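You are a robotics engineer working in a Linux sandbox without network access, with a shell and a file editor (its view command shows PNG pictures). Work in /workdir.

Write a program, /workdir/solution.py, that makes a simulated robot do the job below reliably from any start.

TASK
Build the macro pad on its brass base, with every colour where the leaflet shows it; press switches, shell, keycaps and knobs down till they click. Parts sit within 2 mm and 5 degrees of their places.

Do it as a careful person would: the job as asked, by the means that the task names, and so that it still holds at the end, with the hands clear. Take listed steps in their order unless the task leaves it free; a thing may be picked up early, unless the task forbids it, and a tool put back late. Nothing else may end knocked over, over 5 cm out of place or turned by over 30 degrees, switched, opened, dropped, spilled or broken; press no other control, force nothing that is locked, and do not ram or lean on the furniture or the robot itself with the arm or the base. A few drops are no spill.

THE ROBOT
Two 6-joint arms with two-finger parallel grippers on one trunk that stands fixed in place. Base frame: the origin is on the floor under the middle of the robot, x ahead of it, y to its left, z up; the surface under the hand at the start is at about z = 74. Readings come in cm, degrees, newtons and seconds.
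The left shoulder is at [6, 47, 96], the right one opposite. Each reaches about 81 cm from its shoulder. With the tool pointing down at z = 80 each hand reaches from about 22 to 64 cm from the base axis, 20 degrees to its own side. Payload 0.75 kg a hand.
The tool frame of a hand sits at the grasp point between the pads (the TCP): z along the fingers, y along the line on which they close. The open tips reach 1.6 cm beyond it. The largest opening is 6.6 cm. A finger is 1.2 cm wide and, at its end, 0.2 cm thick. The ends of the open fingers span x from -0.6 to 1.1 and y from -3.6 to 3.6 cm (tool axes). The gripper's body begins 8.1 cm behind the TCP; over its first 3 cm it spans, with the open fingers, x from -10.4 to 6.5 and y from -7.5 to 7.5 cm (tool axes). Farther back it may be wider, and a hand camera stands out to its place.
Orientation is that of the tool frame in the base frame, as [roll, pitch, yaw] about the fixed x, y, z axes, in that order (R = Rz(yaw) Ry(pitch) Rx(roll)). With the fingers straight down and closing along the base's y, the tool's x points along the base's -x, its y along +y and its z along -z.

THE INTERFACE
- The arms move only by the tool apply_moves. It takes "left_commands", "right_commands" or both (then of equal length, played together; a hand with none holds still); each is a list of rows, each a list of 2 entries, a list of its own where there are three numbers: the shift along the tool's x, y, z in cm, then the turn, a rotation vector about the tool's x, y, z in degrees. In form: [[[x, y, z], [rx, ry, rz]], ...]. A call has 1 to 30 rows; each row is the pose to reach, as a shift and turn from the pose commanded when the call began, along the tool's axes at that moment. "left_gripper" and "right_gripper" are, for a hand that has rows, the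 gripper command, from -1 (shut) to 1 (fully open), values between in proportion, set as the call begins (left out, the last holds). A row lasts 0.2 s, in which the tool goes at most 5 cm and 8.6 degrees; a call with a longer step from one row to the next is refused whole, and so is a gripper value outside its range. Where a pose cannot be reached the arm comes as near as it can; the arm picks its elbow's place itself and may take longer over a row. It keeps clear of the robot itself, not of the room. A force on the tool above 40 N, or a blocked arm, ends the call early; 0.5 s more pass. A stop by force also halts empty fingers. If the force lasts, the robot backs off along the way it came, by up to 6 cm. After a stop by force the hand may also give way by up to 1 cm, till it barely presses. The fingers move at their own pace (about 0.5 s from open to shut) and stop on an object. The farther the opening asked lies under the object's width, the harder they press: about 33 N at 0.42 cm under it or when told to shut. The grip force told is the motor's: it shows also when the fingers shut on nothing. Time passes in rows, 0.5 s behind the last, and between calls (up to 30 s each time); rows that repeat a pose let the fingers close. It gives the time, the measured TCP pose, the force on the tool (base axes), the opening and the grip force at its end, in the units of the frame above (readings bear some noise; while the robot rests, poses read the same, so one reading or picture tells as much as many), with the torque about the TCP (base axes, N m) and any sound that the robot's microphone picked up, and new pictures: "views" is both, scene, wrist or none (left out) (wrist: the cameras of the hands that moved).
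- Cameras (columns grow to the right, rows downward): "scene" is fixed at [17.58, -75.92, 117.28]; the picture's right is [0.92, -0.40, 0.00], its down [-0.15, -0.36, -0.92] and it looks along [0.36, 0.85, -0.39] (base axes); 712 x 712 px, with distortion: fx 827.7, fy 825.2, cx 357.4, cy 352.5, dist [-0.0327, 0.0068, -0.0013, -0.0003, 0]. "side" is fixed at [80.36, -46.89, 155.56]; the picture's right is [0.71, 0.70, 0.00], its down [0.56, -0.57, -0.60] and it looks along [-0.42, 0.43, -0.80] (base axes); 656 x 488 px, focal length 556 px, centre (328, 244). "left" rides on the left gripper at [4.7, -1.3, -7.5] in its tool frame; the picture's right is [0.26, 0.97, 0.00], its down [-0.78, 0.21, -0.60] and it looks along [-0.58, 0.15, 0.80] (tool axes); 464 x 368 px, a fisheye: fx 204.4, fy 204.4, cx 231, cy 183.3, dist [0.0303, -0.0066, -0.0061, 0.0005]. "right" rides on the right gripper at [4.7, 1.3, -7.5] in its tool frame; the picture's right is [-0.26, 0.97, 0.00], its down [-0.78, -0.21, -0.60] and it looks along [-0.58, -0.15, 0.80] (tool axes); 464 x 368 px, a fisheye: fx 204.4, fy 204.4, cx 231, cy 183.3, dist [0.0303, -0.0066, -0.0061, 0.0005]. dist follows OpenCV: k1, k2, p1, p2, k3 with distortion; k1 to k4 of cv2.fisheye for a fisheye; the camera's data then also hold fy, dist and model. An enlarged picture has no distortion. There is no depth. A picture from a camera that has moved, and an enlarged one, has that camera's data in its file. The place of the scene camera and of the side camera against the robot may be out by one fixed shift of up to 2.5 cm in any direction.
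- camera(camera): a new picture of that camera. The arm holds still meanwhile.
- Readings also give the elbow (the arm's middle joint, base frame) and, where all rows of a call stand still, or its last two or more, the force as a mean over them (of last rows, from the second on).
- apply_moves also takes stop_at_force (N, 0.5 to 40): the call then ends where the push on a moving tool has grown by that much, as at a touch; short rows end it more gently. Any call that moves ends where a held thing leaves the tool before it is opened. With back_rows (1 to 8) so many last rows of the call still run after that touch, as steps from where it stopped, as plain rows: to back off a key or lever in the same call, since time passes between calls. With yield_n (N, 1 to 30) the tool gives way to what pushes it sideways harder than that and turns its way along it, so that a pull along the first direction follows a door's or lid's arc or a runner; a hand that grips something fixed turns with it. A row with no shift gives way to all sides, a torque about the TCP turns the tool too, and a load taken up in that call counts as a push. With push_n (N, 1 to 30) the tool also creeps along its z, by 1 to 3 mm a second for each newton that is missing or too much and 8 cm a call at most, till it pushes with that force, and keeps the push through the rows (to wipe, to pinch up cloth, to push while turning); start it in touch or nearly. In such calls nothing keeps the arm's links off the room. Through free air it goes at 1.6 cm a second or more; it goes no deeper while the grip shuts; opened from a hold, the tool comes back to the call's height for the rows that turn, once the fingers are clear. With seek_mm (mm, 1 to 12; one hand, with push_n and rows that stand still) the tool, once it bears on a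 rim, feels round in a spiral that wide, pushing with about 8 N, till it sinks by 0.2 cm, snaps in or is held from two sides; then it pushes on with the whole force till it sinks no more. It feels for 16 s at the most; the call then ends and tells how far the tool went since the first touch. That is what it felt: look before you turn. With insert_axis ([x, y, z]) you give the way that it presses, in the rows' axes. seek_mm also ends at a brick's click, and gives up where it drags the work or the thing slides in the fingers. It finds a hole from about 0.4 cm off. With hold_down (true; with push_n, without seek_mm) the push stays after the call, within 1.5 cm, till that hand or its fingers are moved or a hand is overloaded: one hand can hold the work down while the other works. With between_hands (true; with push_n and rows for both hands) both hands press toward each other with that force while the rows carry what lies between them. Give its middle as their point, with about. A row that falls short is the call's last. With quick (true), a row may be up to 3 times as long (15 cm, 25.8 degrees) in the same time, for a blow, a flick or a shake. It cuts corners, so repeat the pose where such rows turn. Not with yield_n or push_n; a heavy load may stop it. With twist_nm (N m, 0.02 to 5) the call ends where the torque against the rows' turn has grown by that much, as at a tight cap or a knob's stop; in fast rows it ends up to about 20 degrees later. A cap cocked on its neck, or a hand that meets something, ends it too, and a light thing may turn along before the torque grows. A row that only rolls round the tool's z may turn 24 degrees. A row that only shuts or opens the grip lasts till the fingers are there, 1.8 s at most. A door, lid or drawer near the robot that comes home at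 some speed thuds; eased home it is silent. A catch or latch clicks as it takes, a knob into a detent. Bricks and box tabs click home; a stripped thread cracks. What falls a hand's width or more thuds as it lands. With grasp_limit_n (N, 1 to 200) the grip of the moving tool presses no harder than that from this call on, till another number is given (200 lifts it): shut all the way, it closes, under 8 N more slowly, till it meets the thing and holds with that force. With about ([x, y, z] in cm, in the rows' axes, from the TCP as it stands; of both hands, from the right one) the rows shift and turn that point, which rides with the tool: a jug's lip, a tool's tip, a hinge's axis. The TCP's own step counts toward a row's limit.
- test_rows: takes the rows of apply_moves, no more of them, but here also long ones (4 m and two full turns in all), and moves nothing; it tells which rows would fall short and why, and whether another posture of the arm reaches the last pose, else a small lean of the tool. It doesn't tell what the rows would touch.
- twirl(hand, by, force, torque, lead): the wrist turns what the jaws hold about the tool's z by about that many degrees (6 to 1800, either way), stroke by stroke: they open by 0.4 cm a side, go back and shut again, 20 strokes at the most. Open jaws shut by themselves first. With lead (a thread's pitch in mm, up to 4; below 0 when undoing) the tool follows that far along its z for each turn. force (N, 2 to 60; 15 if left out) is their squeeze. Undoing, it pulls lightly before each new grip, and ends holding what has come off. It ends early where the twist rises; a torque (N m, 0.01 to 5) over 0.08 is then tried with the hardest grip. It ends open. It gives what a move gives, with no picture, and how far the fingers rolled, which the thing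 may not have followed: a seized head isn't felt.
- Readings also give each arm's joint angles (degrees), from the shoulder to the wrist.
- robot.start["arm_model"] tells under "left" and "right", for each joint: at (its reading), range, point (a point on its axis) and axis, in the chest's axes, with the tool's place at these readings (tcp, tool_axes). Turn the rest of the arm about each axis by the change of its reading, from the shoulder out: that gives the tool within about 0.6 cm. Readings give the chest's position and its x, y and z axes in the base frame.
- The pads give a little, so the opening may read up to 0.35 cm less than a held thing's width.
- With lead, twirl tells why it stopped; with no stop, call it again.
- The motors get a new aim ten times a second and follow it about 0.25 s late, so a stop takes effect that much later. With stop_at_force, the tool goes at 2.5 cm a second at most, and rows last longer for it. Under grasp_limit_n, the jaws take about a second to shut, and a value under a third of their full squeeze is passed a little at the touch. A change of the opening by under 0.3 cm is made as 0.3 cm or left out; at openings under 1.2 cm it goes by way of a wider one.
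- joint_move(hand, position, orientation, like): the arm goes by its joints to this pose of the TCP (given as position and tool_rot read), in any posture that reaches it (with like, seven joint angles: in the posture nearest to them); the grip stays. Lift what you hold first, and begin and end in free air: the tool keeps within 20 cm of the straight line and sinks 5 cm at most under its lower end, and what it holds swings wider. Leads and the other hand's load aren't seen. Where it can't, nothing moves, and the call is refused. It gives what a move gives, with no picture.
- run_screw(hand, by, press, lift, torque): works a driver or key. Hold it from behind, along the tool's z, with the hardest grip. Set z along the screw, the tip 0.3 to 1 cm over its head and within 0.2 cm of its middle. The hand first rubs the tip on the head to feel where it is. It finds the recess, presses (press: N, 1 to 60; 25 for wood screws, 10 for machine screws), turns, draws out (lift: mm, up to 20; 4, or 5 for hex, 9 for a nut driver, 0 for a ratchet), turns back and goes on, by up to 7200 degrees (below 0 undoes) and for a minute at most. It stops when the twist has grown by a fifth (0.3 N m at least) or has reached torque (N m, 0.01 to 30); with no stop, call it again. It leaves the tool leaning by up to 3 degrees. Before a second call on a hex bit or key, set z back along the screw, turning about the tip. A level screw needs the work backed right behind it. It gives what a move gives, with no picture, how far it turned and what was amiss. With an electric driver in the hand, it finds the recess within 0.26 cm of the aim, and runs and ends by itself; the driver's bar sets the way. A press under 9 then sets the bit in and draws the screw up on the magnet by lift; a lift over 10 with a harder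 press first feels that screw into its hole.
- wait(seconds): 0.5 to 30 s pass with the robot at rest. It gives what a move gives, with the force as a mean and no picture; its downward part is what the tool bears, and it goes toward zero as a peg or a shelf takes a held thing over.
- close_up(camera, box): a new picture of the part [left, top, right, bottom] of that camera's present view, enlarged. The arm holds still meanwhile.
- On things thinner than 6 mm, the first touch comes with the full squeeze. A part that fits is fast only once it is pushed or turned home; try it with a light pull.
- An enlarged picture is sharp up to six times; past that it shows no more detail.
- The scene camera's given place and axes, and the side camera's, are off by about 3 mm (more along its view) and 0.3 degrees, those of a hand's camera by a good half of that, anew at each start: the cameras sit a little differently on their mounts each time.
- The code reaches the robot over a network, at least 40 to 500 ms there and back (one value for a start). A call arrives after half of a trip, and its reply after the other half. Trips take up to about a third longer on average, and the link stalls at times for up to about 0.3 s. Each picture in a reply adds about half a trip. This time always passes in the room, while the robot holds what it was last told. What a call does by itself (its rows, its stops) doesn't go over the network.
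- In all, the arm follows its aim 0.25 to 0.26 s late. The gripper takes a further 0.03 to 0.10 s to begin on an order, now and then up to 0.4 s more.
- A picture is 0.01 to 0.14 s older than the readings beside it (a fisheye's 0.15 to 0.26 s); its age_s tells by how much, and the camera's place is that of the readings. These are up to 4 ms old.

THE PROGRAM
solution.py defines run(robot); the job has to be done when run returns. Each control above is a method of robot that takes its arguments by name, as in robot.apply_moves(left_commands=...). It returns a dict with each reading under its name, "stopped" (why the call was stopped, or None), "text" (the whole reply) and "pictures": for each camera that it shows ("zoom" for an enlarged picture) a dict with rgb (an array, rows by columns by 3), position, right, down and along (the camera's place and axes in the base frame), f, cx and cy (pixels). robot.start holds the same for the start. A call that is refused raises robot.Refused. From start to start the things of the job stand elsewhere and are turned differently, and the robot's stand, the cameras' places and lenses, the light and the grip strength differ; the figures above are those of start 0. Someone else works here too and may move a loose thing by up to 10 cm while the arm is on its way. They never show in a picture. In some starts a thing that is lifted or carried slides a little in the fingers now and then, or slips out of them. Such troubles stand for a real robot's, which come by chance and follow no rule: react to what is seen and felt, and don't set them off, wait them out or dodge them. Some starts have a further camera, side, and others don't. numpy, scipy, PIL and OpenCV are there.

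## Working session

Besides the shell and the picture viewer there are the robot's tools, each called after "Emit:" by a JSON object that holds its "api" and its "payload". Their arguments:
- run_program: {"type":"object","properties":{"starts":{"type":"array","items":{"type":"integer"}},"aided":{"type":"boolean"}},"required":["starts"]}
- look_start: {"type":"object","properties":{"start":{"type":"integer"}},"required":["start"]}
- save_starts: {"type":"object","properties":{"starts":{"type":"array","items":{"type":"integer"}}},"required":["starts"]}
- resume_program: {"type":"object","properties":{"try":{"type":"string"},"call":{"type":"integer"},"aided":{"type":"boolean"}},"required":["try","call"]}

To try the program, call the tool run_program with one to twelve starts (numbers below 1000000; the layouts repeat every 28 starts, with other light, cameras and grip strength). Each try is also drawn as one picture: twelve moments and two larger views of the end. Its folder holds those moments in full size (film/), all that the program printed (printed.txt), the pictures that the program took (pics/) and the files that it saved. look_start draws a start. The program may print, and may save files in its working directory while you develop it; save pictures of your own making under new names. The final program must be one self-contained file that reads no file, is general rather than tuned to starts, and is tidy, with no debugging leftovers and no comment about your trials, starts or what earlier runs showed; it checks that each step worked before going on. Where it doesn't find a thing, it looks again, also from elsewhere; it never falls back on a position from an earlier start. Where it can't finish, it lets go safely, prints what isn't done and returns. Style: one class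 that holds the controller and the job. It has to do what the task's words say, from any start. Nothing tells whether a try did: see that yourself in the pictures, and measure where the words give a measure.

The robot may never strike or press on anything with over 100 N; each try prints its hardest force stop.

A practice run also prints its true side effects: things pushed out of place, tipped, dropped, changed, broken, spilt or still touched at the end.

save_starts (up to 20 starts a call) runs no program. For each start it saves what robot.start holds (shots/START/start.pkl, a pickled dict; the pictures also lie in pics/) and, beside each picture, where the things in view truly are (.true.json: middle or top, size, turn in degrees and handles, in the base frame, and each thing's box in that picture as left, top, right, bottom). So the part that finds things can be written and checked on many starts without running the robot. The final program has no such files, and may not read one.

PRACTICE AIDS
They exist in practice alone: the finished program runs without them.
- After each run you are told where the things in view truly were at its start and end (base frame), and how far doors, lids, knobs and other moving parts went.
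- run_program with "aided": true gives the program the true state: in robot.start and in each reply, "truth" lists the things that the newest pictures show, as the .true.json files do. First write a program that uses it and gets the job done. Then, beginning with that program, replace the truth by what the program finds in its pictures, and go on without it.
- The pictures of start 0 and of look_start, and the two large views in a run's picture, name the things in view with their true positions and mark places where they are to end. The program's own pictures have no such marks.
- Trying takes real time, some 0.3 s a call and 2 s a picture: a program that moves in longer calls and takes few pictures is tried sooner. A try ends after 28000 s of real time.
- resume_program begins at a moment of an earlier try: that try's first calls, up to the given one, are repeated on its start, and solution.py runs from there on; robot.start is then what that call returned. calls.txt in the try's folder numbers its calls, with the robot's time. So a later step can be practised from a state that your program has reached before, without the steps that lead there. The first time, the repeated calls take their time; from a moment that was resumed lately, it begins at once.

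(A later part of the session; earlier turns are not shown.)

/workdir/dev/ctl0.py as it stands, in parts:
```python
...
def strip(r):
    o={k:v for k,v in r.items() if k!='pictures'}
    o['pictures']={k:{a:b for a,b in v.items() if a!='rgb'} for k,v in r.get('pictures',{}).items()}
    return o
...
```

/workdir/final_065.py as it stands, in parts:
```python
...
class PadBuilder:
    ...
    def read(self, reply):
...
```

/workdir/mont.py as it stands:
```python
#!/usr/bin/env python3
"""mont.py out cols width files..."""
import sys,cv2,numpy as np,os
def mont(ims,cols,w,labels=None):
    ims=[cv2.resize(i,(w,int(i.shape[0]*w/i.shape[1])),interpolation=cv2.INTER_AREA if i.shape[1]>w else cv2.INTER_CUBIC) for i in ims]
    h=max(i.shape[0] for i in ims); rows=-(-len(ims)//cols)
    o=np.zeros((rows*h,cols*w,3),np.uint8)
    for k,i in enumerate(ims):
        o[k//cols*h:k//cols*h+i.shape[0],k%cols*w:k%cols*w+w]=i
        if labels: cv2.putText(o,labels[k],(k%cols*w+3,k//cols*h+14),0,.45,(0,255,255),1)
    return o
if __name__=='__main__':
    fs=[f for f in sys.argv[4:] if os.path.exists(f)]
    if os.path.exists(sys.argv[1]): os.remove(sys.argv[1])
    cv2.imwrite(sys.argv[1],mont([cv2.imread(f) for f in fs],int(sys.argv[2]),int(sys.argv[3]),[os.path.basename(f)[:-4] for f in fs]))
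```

View /workdir/tmp/a.png

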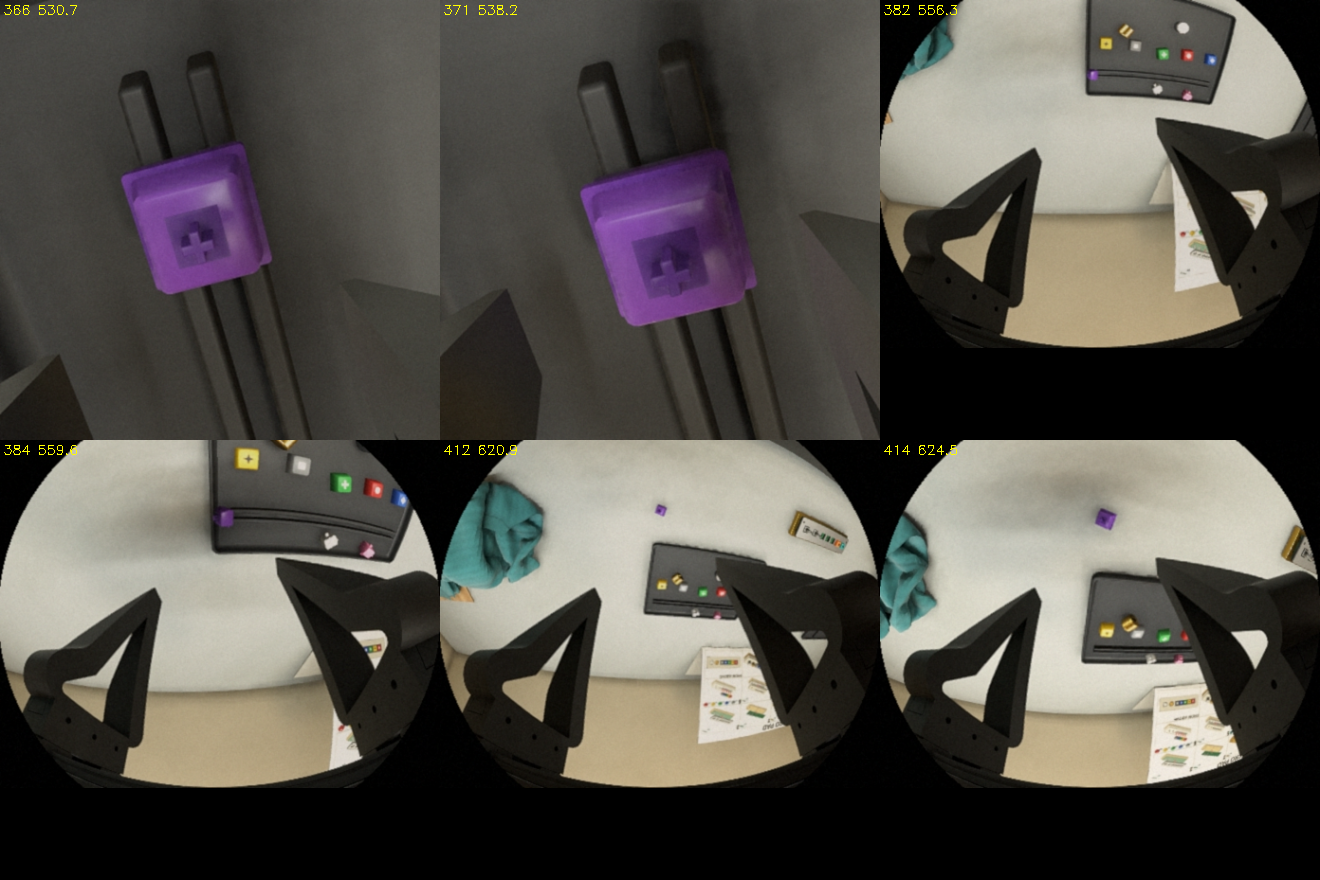

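```bash
cd /workdir && cat > solution.py <<'EOF'
def run(robot):
    s=robot.start
    print(s['text'][:900])
    r=robot.apply_moves(right_commands=[[[0,0,0],[0,0,0]]],views='scene')
    for t in r.get('truth') or []:
        if any(w in t['name'] for w in ('purple','pink','gold','key parts')): print(t['name'],t['centre'],t['yaw'],t.get('tilt'))
EOF
```

```text
(no output)
```

Emit:
{"api": "resume_program", "payload": {"try": "065_start328", "call": 377, "aided": true}}

```text
start 328: the program ran to its end; ended at 548 s after 1 calls; force stops 0; side effects: none; picture: runs/066_start328/film.png
truly, at the start (base frame, cm): green pad board middle [55.0, 31.5, 76.4], turned -90.0 degrees; silver pad plate middle [63.1, 31.5, 75.4], turned -90.0 degrees; cream pad shell middle [45.8, 27.3, 76.2], turned -69.0 degrees; teal pad switch middle [56.5, -25.7, 75.8], turned -90.0 degrees; orange pad switch middle [56.5, -13.1, 75.8], turned -90.0 degrees; purple pad switch middle [56.5, -29.9, 75.8], turned -90.0 degrees; pink pad switch middle [56.5, -17.3, 75.8], turned -90.0 degrees; white pad switch middle [56.5, -21.5, 75.8], turned -90.0 degrees; red pad keycap middle [51.5, -17.1, 75.0], turned -90.0 degrees; yellow pad keycap middle [51.5, -30.3, 75.0], turned -90.0 degrees; green pad keycap middle [51.5, -21.5, 75.0], turned -90.0 degrees; blue pad keycap middle [51.5, -12.7, 75.0], turned -90.0 degrees; grey pad keycap middle [51.5, -25.9, 75.0], turned -90.0 degrees; gold pad knob middle [46.5, -25.0, 75.1], turned -90.0 degrees; silver pad knob middle [46.5, -18.0, 75.1], turned -90.0 degrees; brass pad base middle [49.0, 5.0, 75.1], turned -90.0 degrees
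truly, at the end (base frame, cm): green pad board middle [28.8, -2.3, 76.7], turned -87.0 degrees; silver pad plate middle [28.9, -2.4, 76.0], turned -87.0 degrees; cream pad shell middle [42.2, 27.2, 76.2], turned -70.0 degrees; teal pad switch middle [28.6, 4.0, 76.3], turned -87.0 degrees; orange pad switch middle [28.7, 2.1, 76.3], turned -88.0 degrees; purple pad switch middle [53.0, -35.4, 75.2], turned 0.0 degrees; pink pad switch middle [55.2, -18.9, 75.2], turned -20.0 degrees; white pad switch middle [54.7, -24.7, 75.2], turned -53.0 degrees; red pad keycap middle [48.2, -20.6, 75.0], turned -82.0 degrees; yellow pad keycap middle [48.0, -33.6, 75.0], turned -90.0 degrees; green pad keycap middle [48.7, -24.8, 75.0], turned -77.0 degrees; blue pad keycap middle [48.0, -16.1, 75.0], turned -83.0 degrees; grey pad keycap middle [48.0, -29.3, 75.0], turned -91.0 degrees; gold pad knob middle [45.8, -31.0, 75.4], turned -127.0 degrees; silver pad knob middle [43.8, -22.6, 75.1], turned -84.0 degrees; black key parts tray middle [47.9, -24.8, 74.7], turned -89.0 degrees
t: 547.3
left_position: [31.29, 32.54, 93.06]
left_tool_rot: [177.9, 0.0, 86.8]
left_ft_force: [0.9, 0.7, 1.0]
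left_mean force: [-0.03, -0.14, -0.13]
left_wrist_torque: [0.0, 0.0, 0.0]
left_gripper_width: 5.08
left_grip_force: 0.1
left_joint angles: [30.4, -8.1, 0.0, 124.8, -1.2, 61.4, -62.3]
left_elbow: [7.48, 46.1, 126.51]
right_position: [52.75, -32.98, 79.11]
right_tool_rot: [178.9, 1.3, -91.3]
right_ft_force: [0.8, 0.3, -2.0]
right_mean force: [0.44, 0.29, -1.18]
right_wrist_torque: [0.0, 0.07, -0.04]
right_gripper_width: 0.0
right_grip_force: 25.3
right_joint angles: [16.1, 39.8, 0.0, 82.8, 1.8, 58.1, -73.6]
right_elbow: [28.9, -40.4, 115.21]
right joints allow a turn about the tool's z of: [250.0, -100.0]
chest position: [0.01, -0.0, 96.0]
chest axes: [[1.0, 0.0, 0.0], [0.0, 1.0, 0.0], [0.0, 0.0, 1.0]]
purple pad switch [53.0, -35.4, 75.2] 0.0 63
pink pad switch [55.2, -18.9, 75.2] -20.0 105
gold pad knob [45.8, -31.0, 75.4] -127.0 90
black key parts tray [47.9, -24.8, 74.7] -89.0 0
```

```bash
cd /workdir && cp final_065.py solution.py; cat > tmp/probe.py <<'EOF'
def run(robot):
    s=robot.start
    print([l for l in s['text'].split('\n') if l.startswith(('right_p','right_tool','right_ft','right_mean','right_grip','right_wrist','heard','stopped'))])
    r=robot.apply_moves(right_commands=[[[0,0,0],[0,0,0]]],views='scene')
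    for t in r.get('truth') or []:
        if any(w in t['name'] for w in ('purple','pink','gold','key parts')): print(t['name'],t['centre'],t['yaw'],t.get('tilt'))
EOF
cp tmp/probe.py solution.py
```

```text
(no output)
```

Emit:
{"api": "resume_program", "payload": {"try": "065_start328", "call": 376, "aided": true}}

```text
start 328: the program ran to its end; ended at 547 s after 1 calls; force stops 0; side effects: none; picture: runs/067_start328/film.png
truly, at the start (base frame, cm): green pad board middle [55.0, 31.5, 76.4], turned -90.0 degrees; silver pad plate middle [63.1, 31.5, 75.4], turned -90.0 degrees; cream pad shell middle [45.8, 27.3, 76.2], turned -69.0 degrees; teal pad switch middle [56.5, -25.7, 75.8], turned -90.0 degrees; orange pad switch middle [56.5, -13.1, 75.8], turned -90.0 degrees; purple pad switch middle [56.5, -29.9, 75.8], turned -90.0 degrees; pink pad switch middle [56.5, -17.3, 75.8], turned -90.0 degrees; white pad switch middle [56.5, -21.5, 75.8], turned -90.0 degrees; red pad keycap middle [51.5, -17.1, 75.0], turned -90.0 degrees; yellow pad keycap middle [51.5, -30.3, 75.0], turned -90.0 degrees; green pad keycap middle [51.5, -21.5, 75.0], turned -90.0 degrees; blue pad keycap middle [51.5, -12.7, 75.0], turned -90.0 degrees; grey pad keycap middle [51.5, -25.9, 75.0], turned -90.0 degrees; gold pad knob middle [46.5, -25.0, 75.1], turned -90.0 degrees; silver pad knob middle [46.5, -18.0, 75.1], turned -90.0 degrees; brass pad base middle [49.0, 5.0, 75.1], turned -90.0 degrees
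truly, at the end (base frame, cm): green pad board middle [28.8, -2.3, 76.7], turned -87.0 degrees; silver pad plate middle [28.9, -2.4, 76.0], turned -87.0 degrees; cream pad shell middle [42.2, 27.2, 76.2], turned -70.0 degrees; teal pad switch middle [28.6, 4.0, 76.3], turned -87.0 degrees; orange pad switch middle [28.7, 2.1, 76.3], turned -88.0 degrees; purple pad switch middle [53.0, -35.4, 75.2], turned 0.0 degrees; pink pad switch middle [55.2, -18.9, 75.2], turned -20.0 degrees; white pad switch middle [54.7, -24.7, 75.2], turned -53.0 degrees; red pad keycap middle [48.2, -20.6, 75.0], turned -82.0 degrees; yellow pad keycap middle [48.0, -33.6, 75.0], turned -90.0 degrees; green pad keycap middle [48.7, -24.8, 75.0], turned -77.0 degrees; blue pad keycap middle [48.0, -16.1, 75.0], turned -83.0 degrees; grey pad keycap middle [48.0, -29.3, 75.0], turned -91.0 degrees; gold pad knob middle [45.8, -31.0, 75.4], turned -127.0 degrees; silver pad knob middle [43.8, -22.6, 75.1], turned -84.0 degrees; black key parts tray middle [47.9, -24.8, 74.7], turned -89.0 degrees
['right_position: [52.72, -32.99, 79.08]', 'right_tool_rot: [178.9, 1.3, -91.3]', 'right_ft_force: [0.8, -0.6, -2.8]', 'right_wrist_torque: [0.05, -0.09, -0.04]', 'right_gripper_width: 0.0', 'right_grip_force: 25.9', 'stopped in row 3 (right hand): the held thing left the tool; the commanded pose is now the measured one']
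purple pad switch [53.0, -35.4, 75.2] 0.0 63
pink pad switch [55.2, -18.9, 75.2] -20.0 105
gold pad knob [45.8, -31.0, 75.4] -127.0 90
black key parts tray [47.9, -24.8, 74.7] -89.0 0
```

Emit:
{"api": "resume_program", "payload": {"try": "065_start328", "call": 375, "aided": true}}

```text
start 328: the program ran to its end; ended at 546 s after 1 calls; force stops 0; side effects: mp switch purple is still touched; picture: runs/068_start328/film.png
truly, at the start (base frame, cm): green pad board middle [55.0, 31.5, 76.4], turned -90.0 degrees; silver pad plate middle [63.1, 31.5, 75.4], turned -90.0 degrees; cream pad shell middle [45.8, 27.3, 76.2], turned -69.0 degrees; teal pad switch middle [56.5, -25.7, 75.8], turned -90.0 degrees; orange pad switch middle [56.5, -13.1, 75.8], turned -90.0 degrees; purple pad switch middle [56.5, -29.9, 75.8], turned -90.0 degrees; pink pad switch middle [56.5, -17.3, 75.8], turned -90.0 degrees; white pad switch middle [56.5, -21.5, 75.8], turned -90.0 degrees; red pad keycap middle [51.5, -17.1, 75.0], turned -90.0 degrees; yellow pad keycap middle [51.5, -30.3, 75.0], turned -90.0 degrees; green pad keycap middle [51.5, -21.5, 75.0], turned -90.0 degrees; blue pad keycap middle [51.5, -12.7, 75.0], turned -90.0 degrees; grey pad keycap middle [51.5, -25.9, 75.0], turned -90.0 degrees; gold pad knob middle [46.5, -25.0, 75.1], turned -90.0 degrees; silver pad knob middle [46.5, -18.0, 75.1], turned -90.0 degrees; brass pad base middle [49.0, 5.0, 75.1], turned -90.0 degrees
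truly, at the end (base frame, cm): green pad board middle [28.8, -2.3, 76.7], turned -87.0 degrees; silver pad plate middle [28.9, -2.4, 76.0], turned -87.0 degrees; cream pad shell middle [42.2, 27.2, 76.2], turned -70.0 degrees; teal pad switch middle [28.6, 4.0, 76.3], turned -87.0 degrees; orange pad switch middle [28.7, 2.1, 76.3], turned -88.0 degrees; purple pad switch middle [52.8, -33.1, 75.8], turned -89.0 degrees; pink pad switch middle [52.7, -20.5, 75.8], turned -90.0 degrees; white pad switch middle [52.8, -24.7, 75.8], turned -90.0 degrees; red pad keycap middle [47.8, -20.4, 75.0], turned -90.0 degrees; yellow pad keycap middle [47.9, -33.6, 75.0], turned -90.0 degrees; green pad keycap middle [47.8, -24.8, 75.0], turned -90.0 degrees; blue pad keycap middle [47.7, -16.0, 75.0], turned -90.0 degrees; grey pad keycap middle [47.8, -29.2, 75.0], turned -90.0 degrees; gold pad knob middle [43.0, -28.3, 75.1], turned -90.0 degrees; silver pad knob middle [43.0, -21.3, 75.1], turned -90.0 degrees; black key parts tray middle [47.8, -24.8, 74.7], turned -90.0 degrees
['right_position: [52.85, -32.96, 77.34]', 'right_tool_rot: [179.0, 1.3, -91.4]', 'right_ft_force: [-2.3, -0.5, 0.0]', 'right_mean force: [-1.83, -0.28, 0.77]', 'right_wrist_torque: [0.04, -0.12, -0.04]', 'right_gripper_width: 1.44', 'right_grip_force: 32.5']
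purple pad switch [52.8, -33.1, 75.8] -89.0 1
pink pad switch [52.7, -20.5, 75.8] -90.0 0
gold pad knob [43.0, -28.3, 75.1] -90.0 0
black key parts tray [47.8, -24.8, 74.7] -90.0 0
```

```bash
cd /workdir && cp final_065.py solution.py && python3 - <<'EOF'
exec(open('/workdir/dev/v.py').read())
R='runs/065_start328/'
fs=[R+f'pics/{n}_zoom.png' for n in (1234,1241,1268,1277,1285,1289)]
F=sorted(glob.glob(R+'pics/*.png'),key=lambda f:int(os.path.basename(f).split('_')[0]))
F=[f for f in F if not os.path.basename(f).startswith('000')]
C=[l.split() for l in open(R+'calls.txt') if 'camera' in l or 'close_up' in l]
z=[f for f,c in zip(F,C) if 760<float(c[1])<1200 and 'zoom' in f]
fs+=z[::max(1,len(z)//6)][:6]
cv2.imwrite('tmp/a.png',mont([cv2.imread(f) for f in fs],4,360,[os.path.basename(f) for f in fs]))
EOF
```

```text
(no output)
```

View /workdir/tmp/a.png

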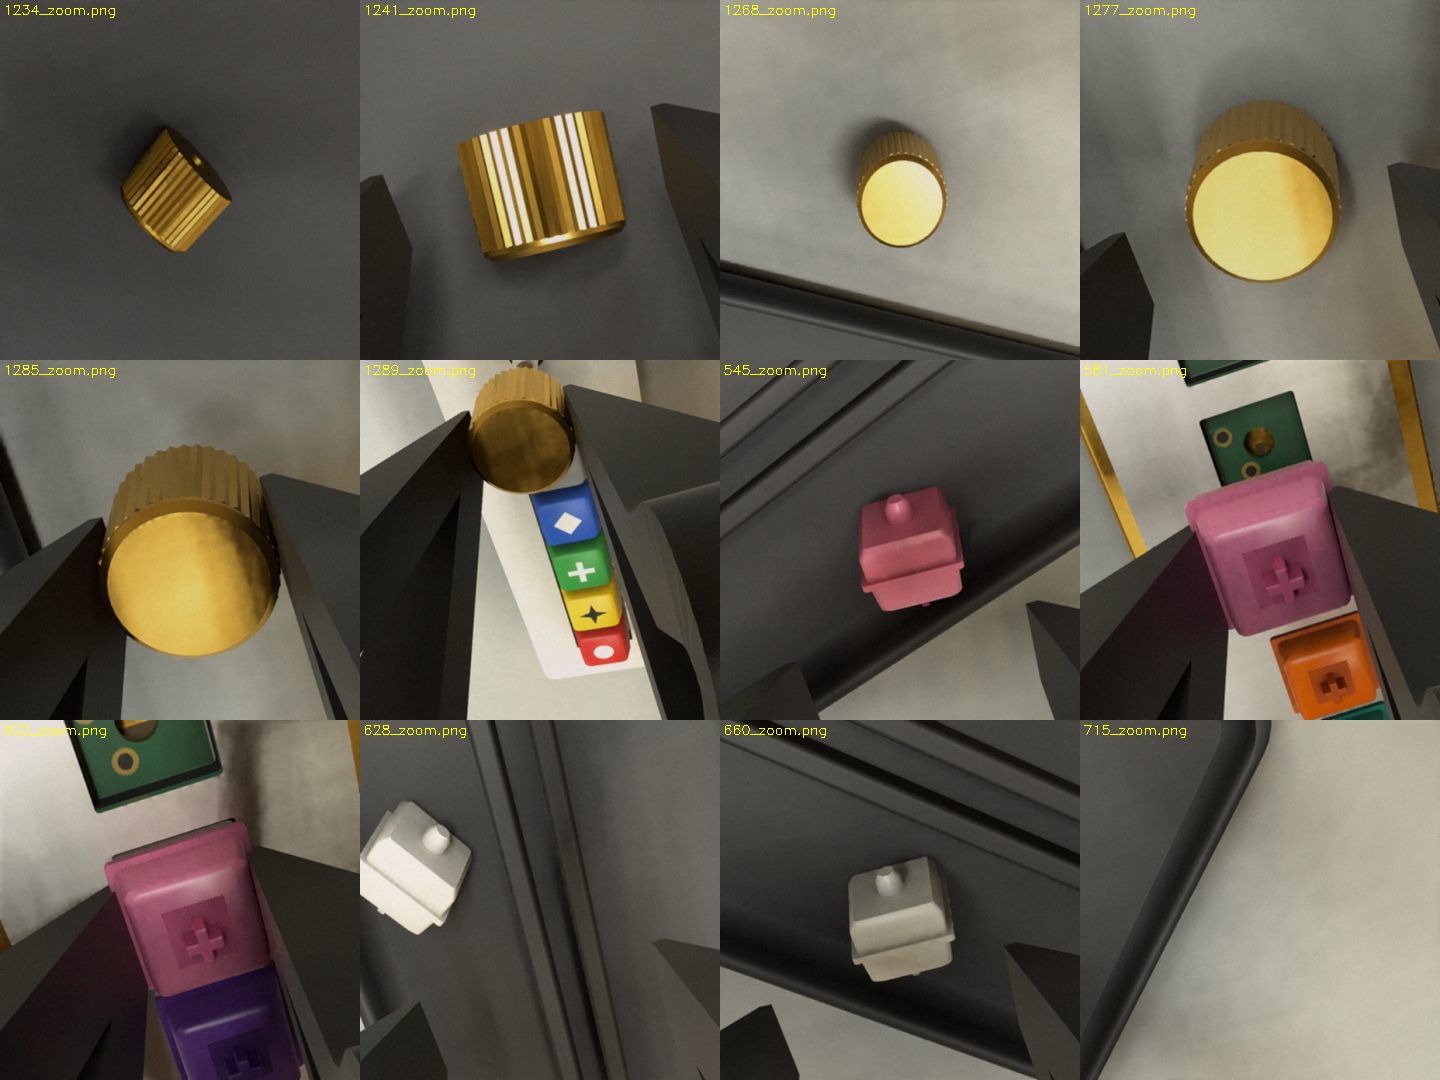

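```bash
cd /workdir && cat > tmp/meas.py <<'EOF'
import numpy as np,sys
X=np.array([0,0,0]+[-6.4+1.905*k for k in range(5)]*2+[3.9,6.7])
def check(name,txt):
    P=np.array(txt.split(),float).reshape(-1,2)
    c=P.mean(0); d=(X-X.mean())@(P-c); d/=np.linalg.norm(d)
    r=np.linalg.norm(P-c-np.outer(X-X.mean(),d),axis=1)
    print(name,len(P),'worst mm %.1f'%(10*r.max()))
for l in sys.stdin:
    if l.strip(): check(*l.split(':'))
EOF
python3 tmp/meas.py <<'EOF'
321: 48.3 -4.6 48.3 -4.6 48.3 -4.6 48.1 1.8 48.1 -0.1 48.2 -2.0 48.3 -3.9 48.3 -5.8 48.1 1.8 48.1 -0.1 48.2 -2.0 48.3 -3.9 48.3 -5.8 48.4 -8.5 48.5 -11.3
322: 53.1 -0.6 53.1 -0.6 53.1 -0.6 53.7 5.8 53.5 3.9 53.4 2.0 53.2 0.1 53.0 -1.8 53.7 5.8 53.5 3.9 53.4 2.0 53.2 0.1 53.0 -1.8 52.7 -4.5 52.4 -7.3
323: 48.7 9.8 48.7 9.8 48.7 9.8 49.1 16.2 48.9 14.2 48.8 12.3 48.7 10.4 48.6 8.5 49.1 16.2 48.9 14.2 48.8 12.3 48.7 10.4 48.6 8.5 48.5 5.9 48.3 3.1
324: 54.3 4.7 54.3 4.8 54.3 4.7 54.4 11.1 54.4 9.2 54.3 7.3 54.3 5.4 54.3 3.5 54.4 11.1 54.4 9.2 54.3 7.3 54.3 5.4 54.3 3.5 54.3 0.9 54.2 -1.9
325: 53.7 4.8 53.7 4.8 53.7 4.9 53.7 11.2 53.7 9.3 53.7 7.4 53.7 5.5 53.7 3.6 53.7 11.2 53.7 9.3 53.7 7.4 53.7 5.5 53.7 3.6 53.7 0.9 53.6 -1.9
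326: 48.9 4.7 48.9 4.7 48.9 4.7 48.9 11.1 48.9 9.2 48.9 7.3 48.9 5.4 48.9 3.5 48.9 11.1 48.9 9.2 48.9 7.3 48.9 5.4 48.9 3.5 48.8 0.8 48.8 -2.0
327: 53.5 -0.6 53.5 -0.6 53.6 -0.7 54.1 5.7 53.9 3.9 53.7 2.0 53.6 0.1 53.4 -1.8 54.1 5.7 53.9 3.9 53.7 2.0 53.6 0.1 53.4 -1.8 53.2 -4.5 52.9 -7.3
328: 48.9 4.5 48.9 4.5 48.9 4.5 49.3 10.9 49.2 9.0 49.1 7.1 49.0 5.1 48.8 3.2 49.3 10.9 49.2 9.0 49.1 7.1 49.0 5.1 48.8 3.2 48.7 0.6 48.5 -2.2
329: 48.8 -0.5 48.8 -0.5 48.8 -0.5 48.9 5.9 48.9 4.0 48.8 2.1 48.8 0.2 48.8 -1.8 48.9 5.9 48.9 4.0 48.8 2.1 48.8 0.2 48.8 -1.8 48.7 -4.4 48.7 -7.2
330: 54.2 4.7 54.2 4.7 54.2 4.7 53.9 11.1 54.0 9.2 54.1 7.3 54.2 5.4 54.3 3.5 53.9 11.1 54.0 9.2 54.1 7.3 54.2 5.4 54.3 3.5 54.4 0.8 54.6 -2.0
331: 48.9 9.9 48.9 9.9 48.9 9.9 49.2 16.3 49.1 14.4 49.0 12.5 48.9 10.6 48.8 8.7 49.2 16.3 49.1 14.4 49.0 12.5 48.9 10.6 48.8 8.7 48.7 6.0 48.5 3.2
332: 48.9 9.6 48.9 9.6 48.9 9.7 48.9 16.0 48.9 14.1 48.9 12.2 48.9 10.3 48.9 8.4 48.9 16.0 48.9 14.1 48.9 12.2 48.9 10.3 48.9 8.4 48.8 5.7 48.8 2.9
EOF
cmp solution.py final_065.py && echo same
```

```text
321 15 worst mm 0.4
322 15 worst mm 0.7
323 15 worst mm 0.8
324 15 worst mm 0.9
325 15 worst mm 0.9
326 15 worst mm 0.5
327 15 worst mm 1.2
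328 15 worst mm 0.8
329 15 worst mm 0.8
330 15 worst mm 0.4
331 15 worst mm 0.4
332 15 worst mm 0.9
same
```

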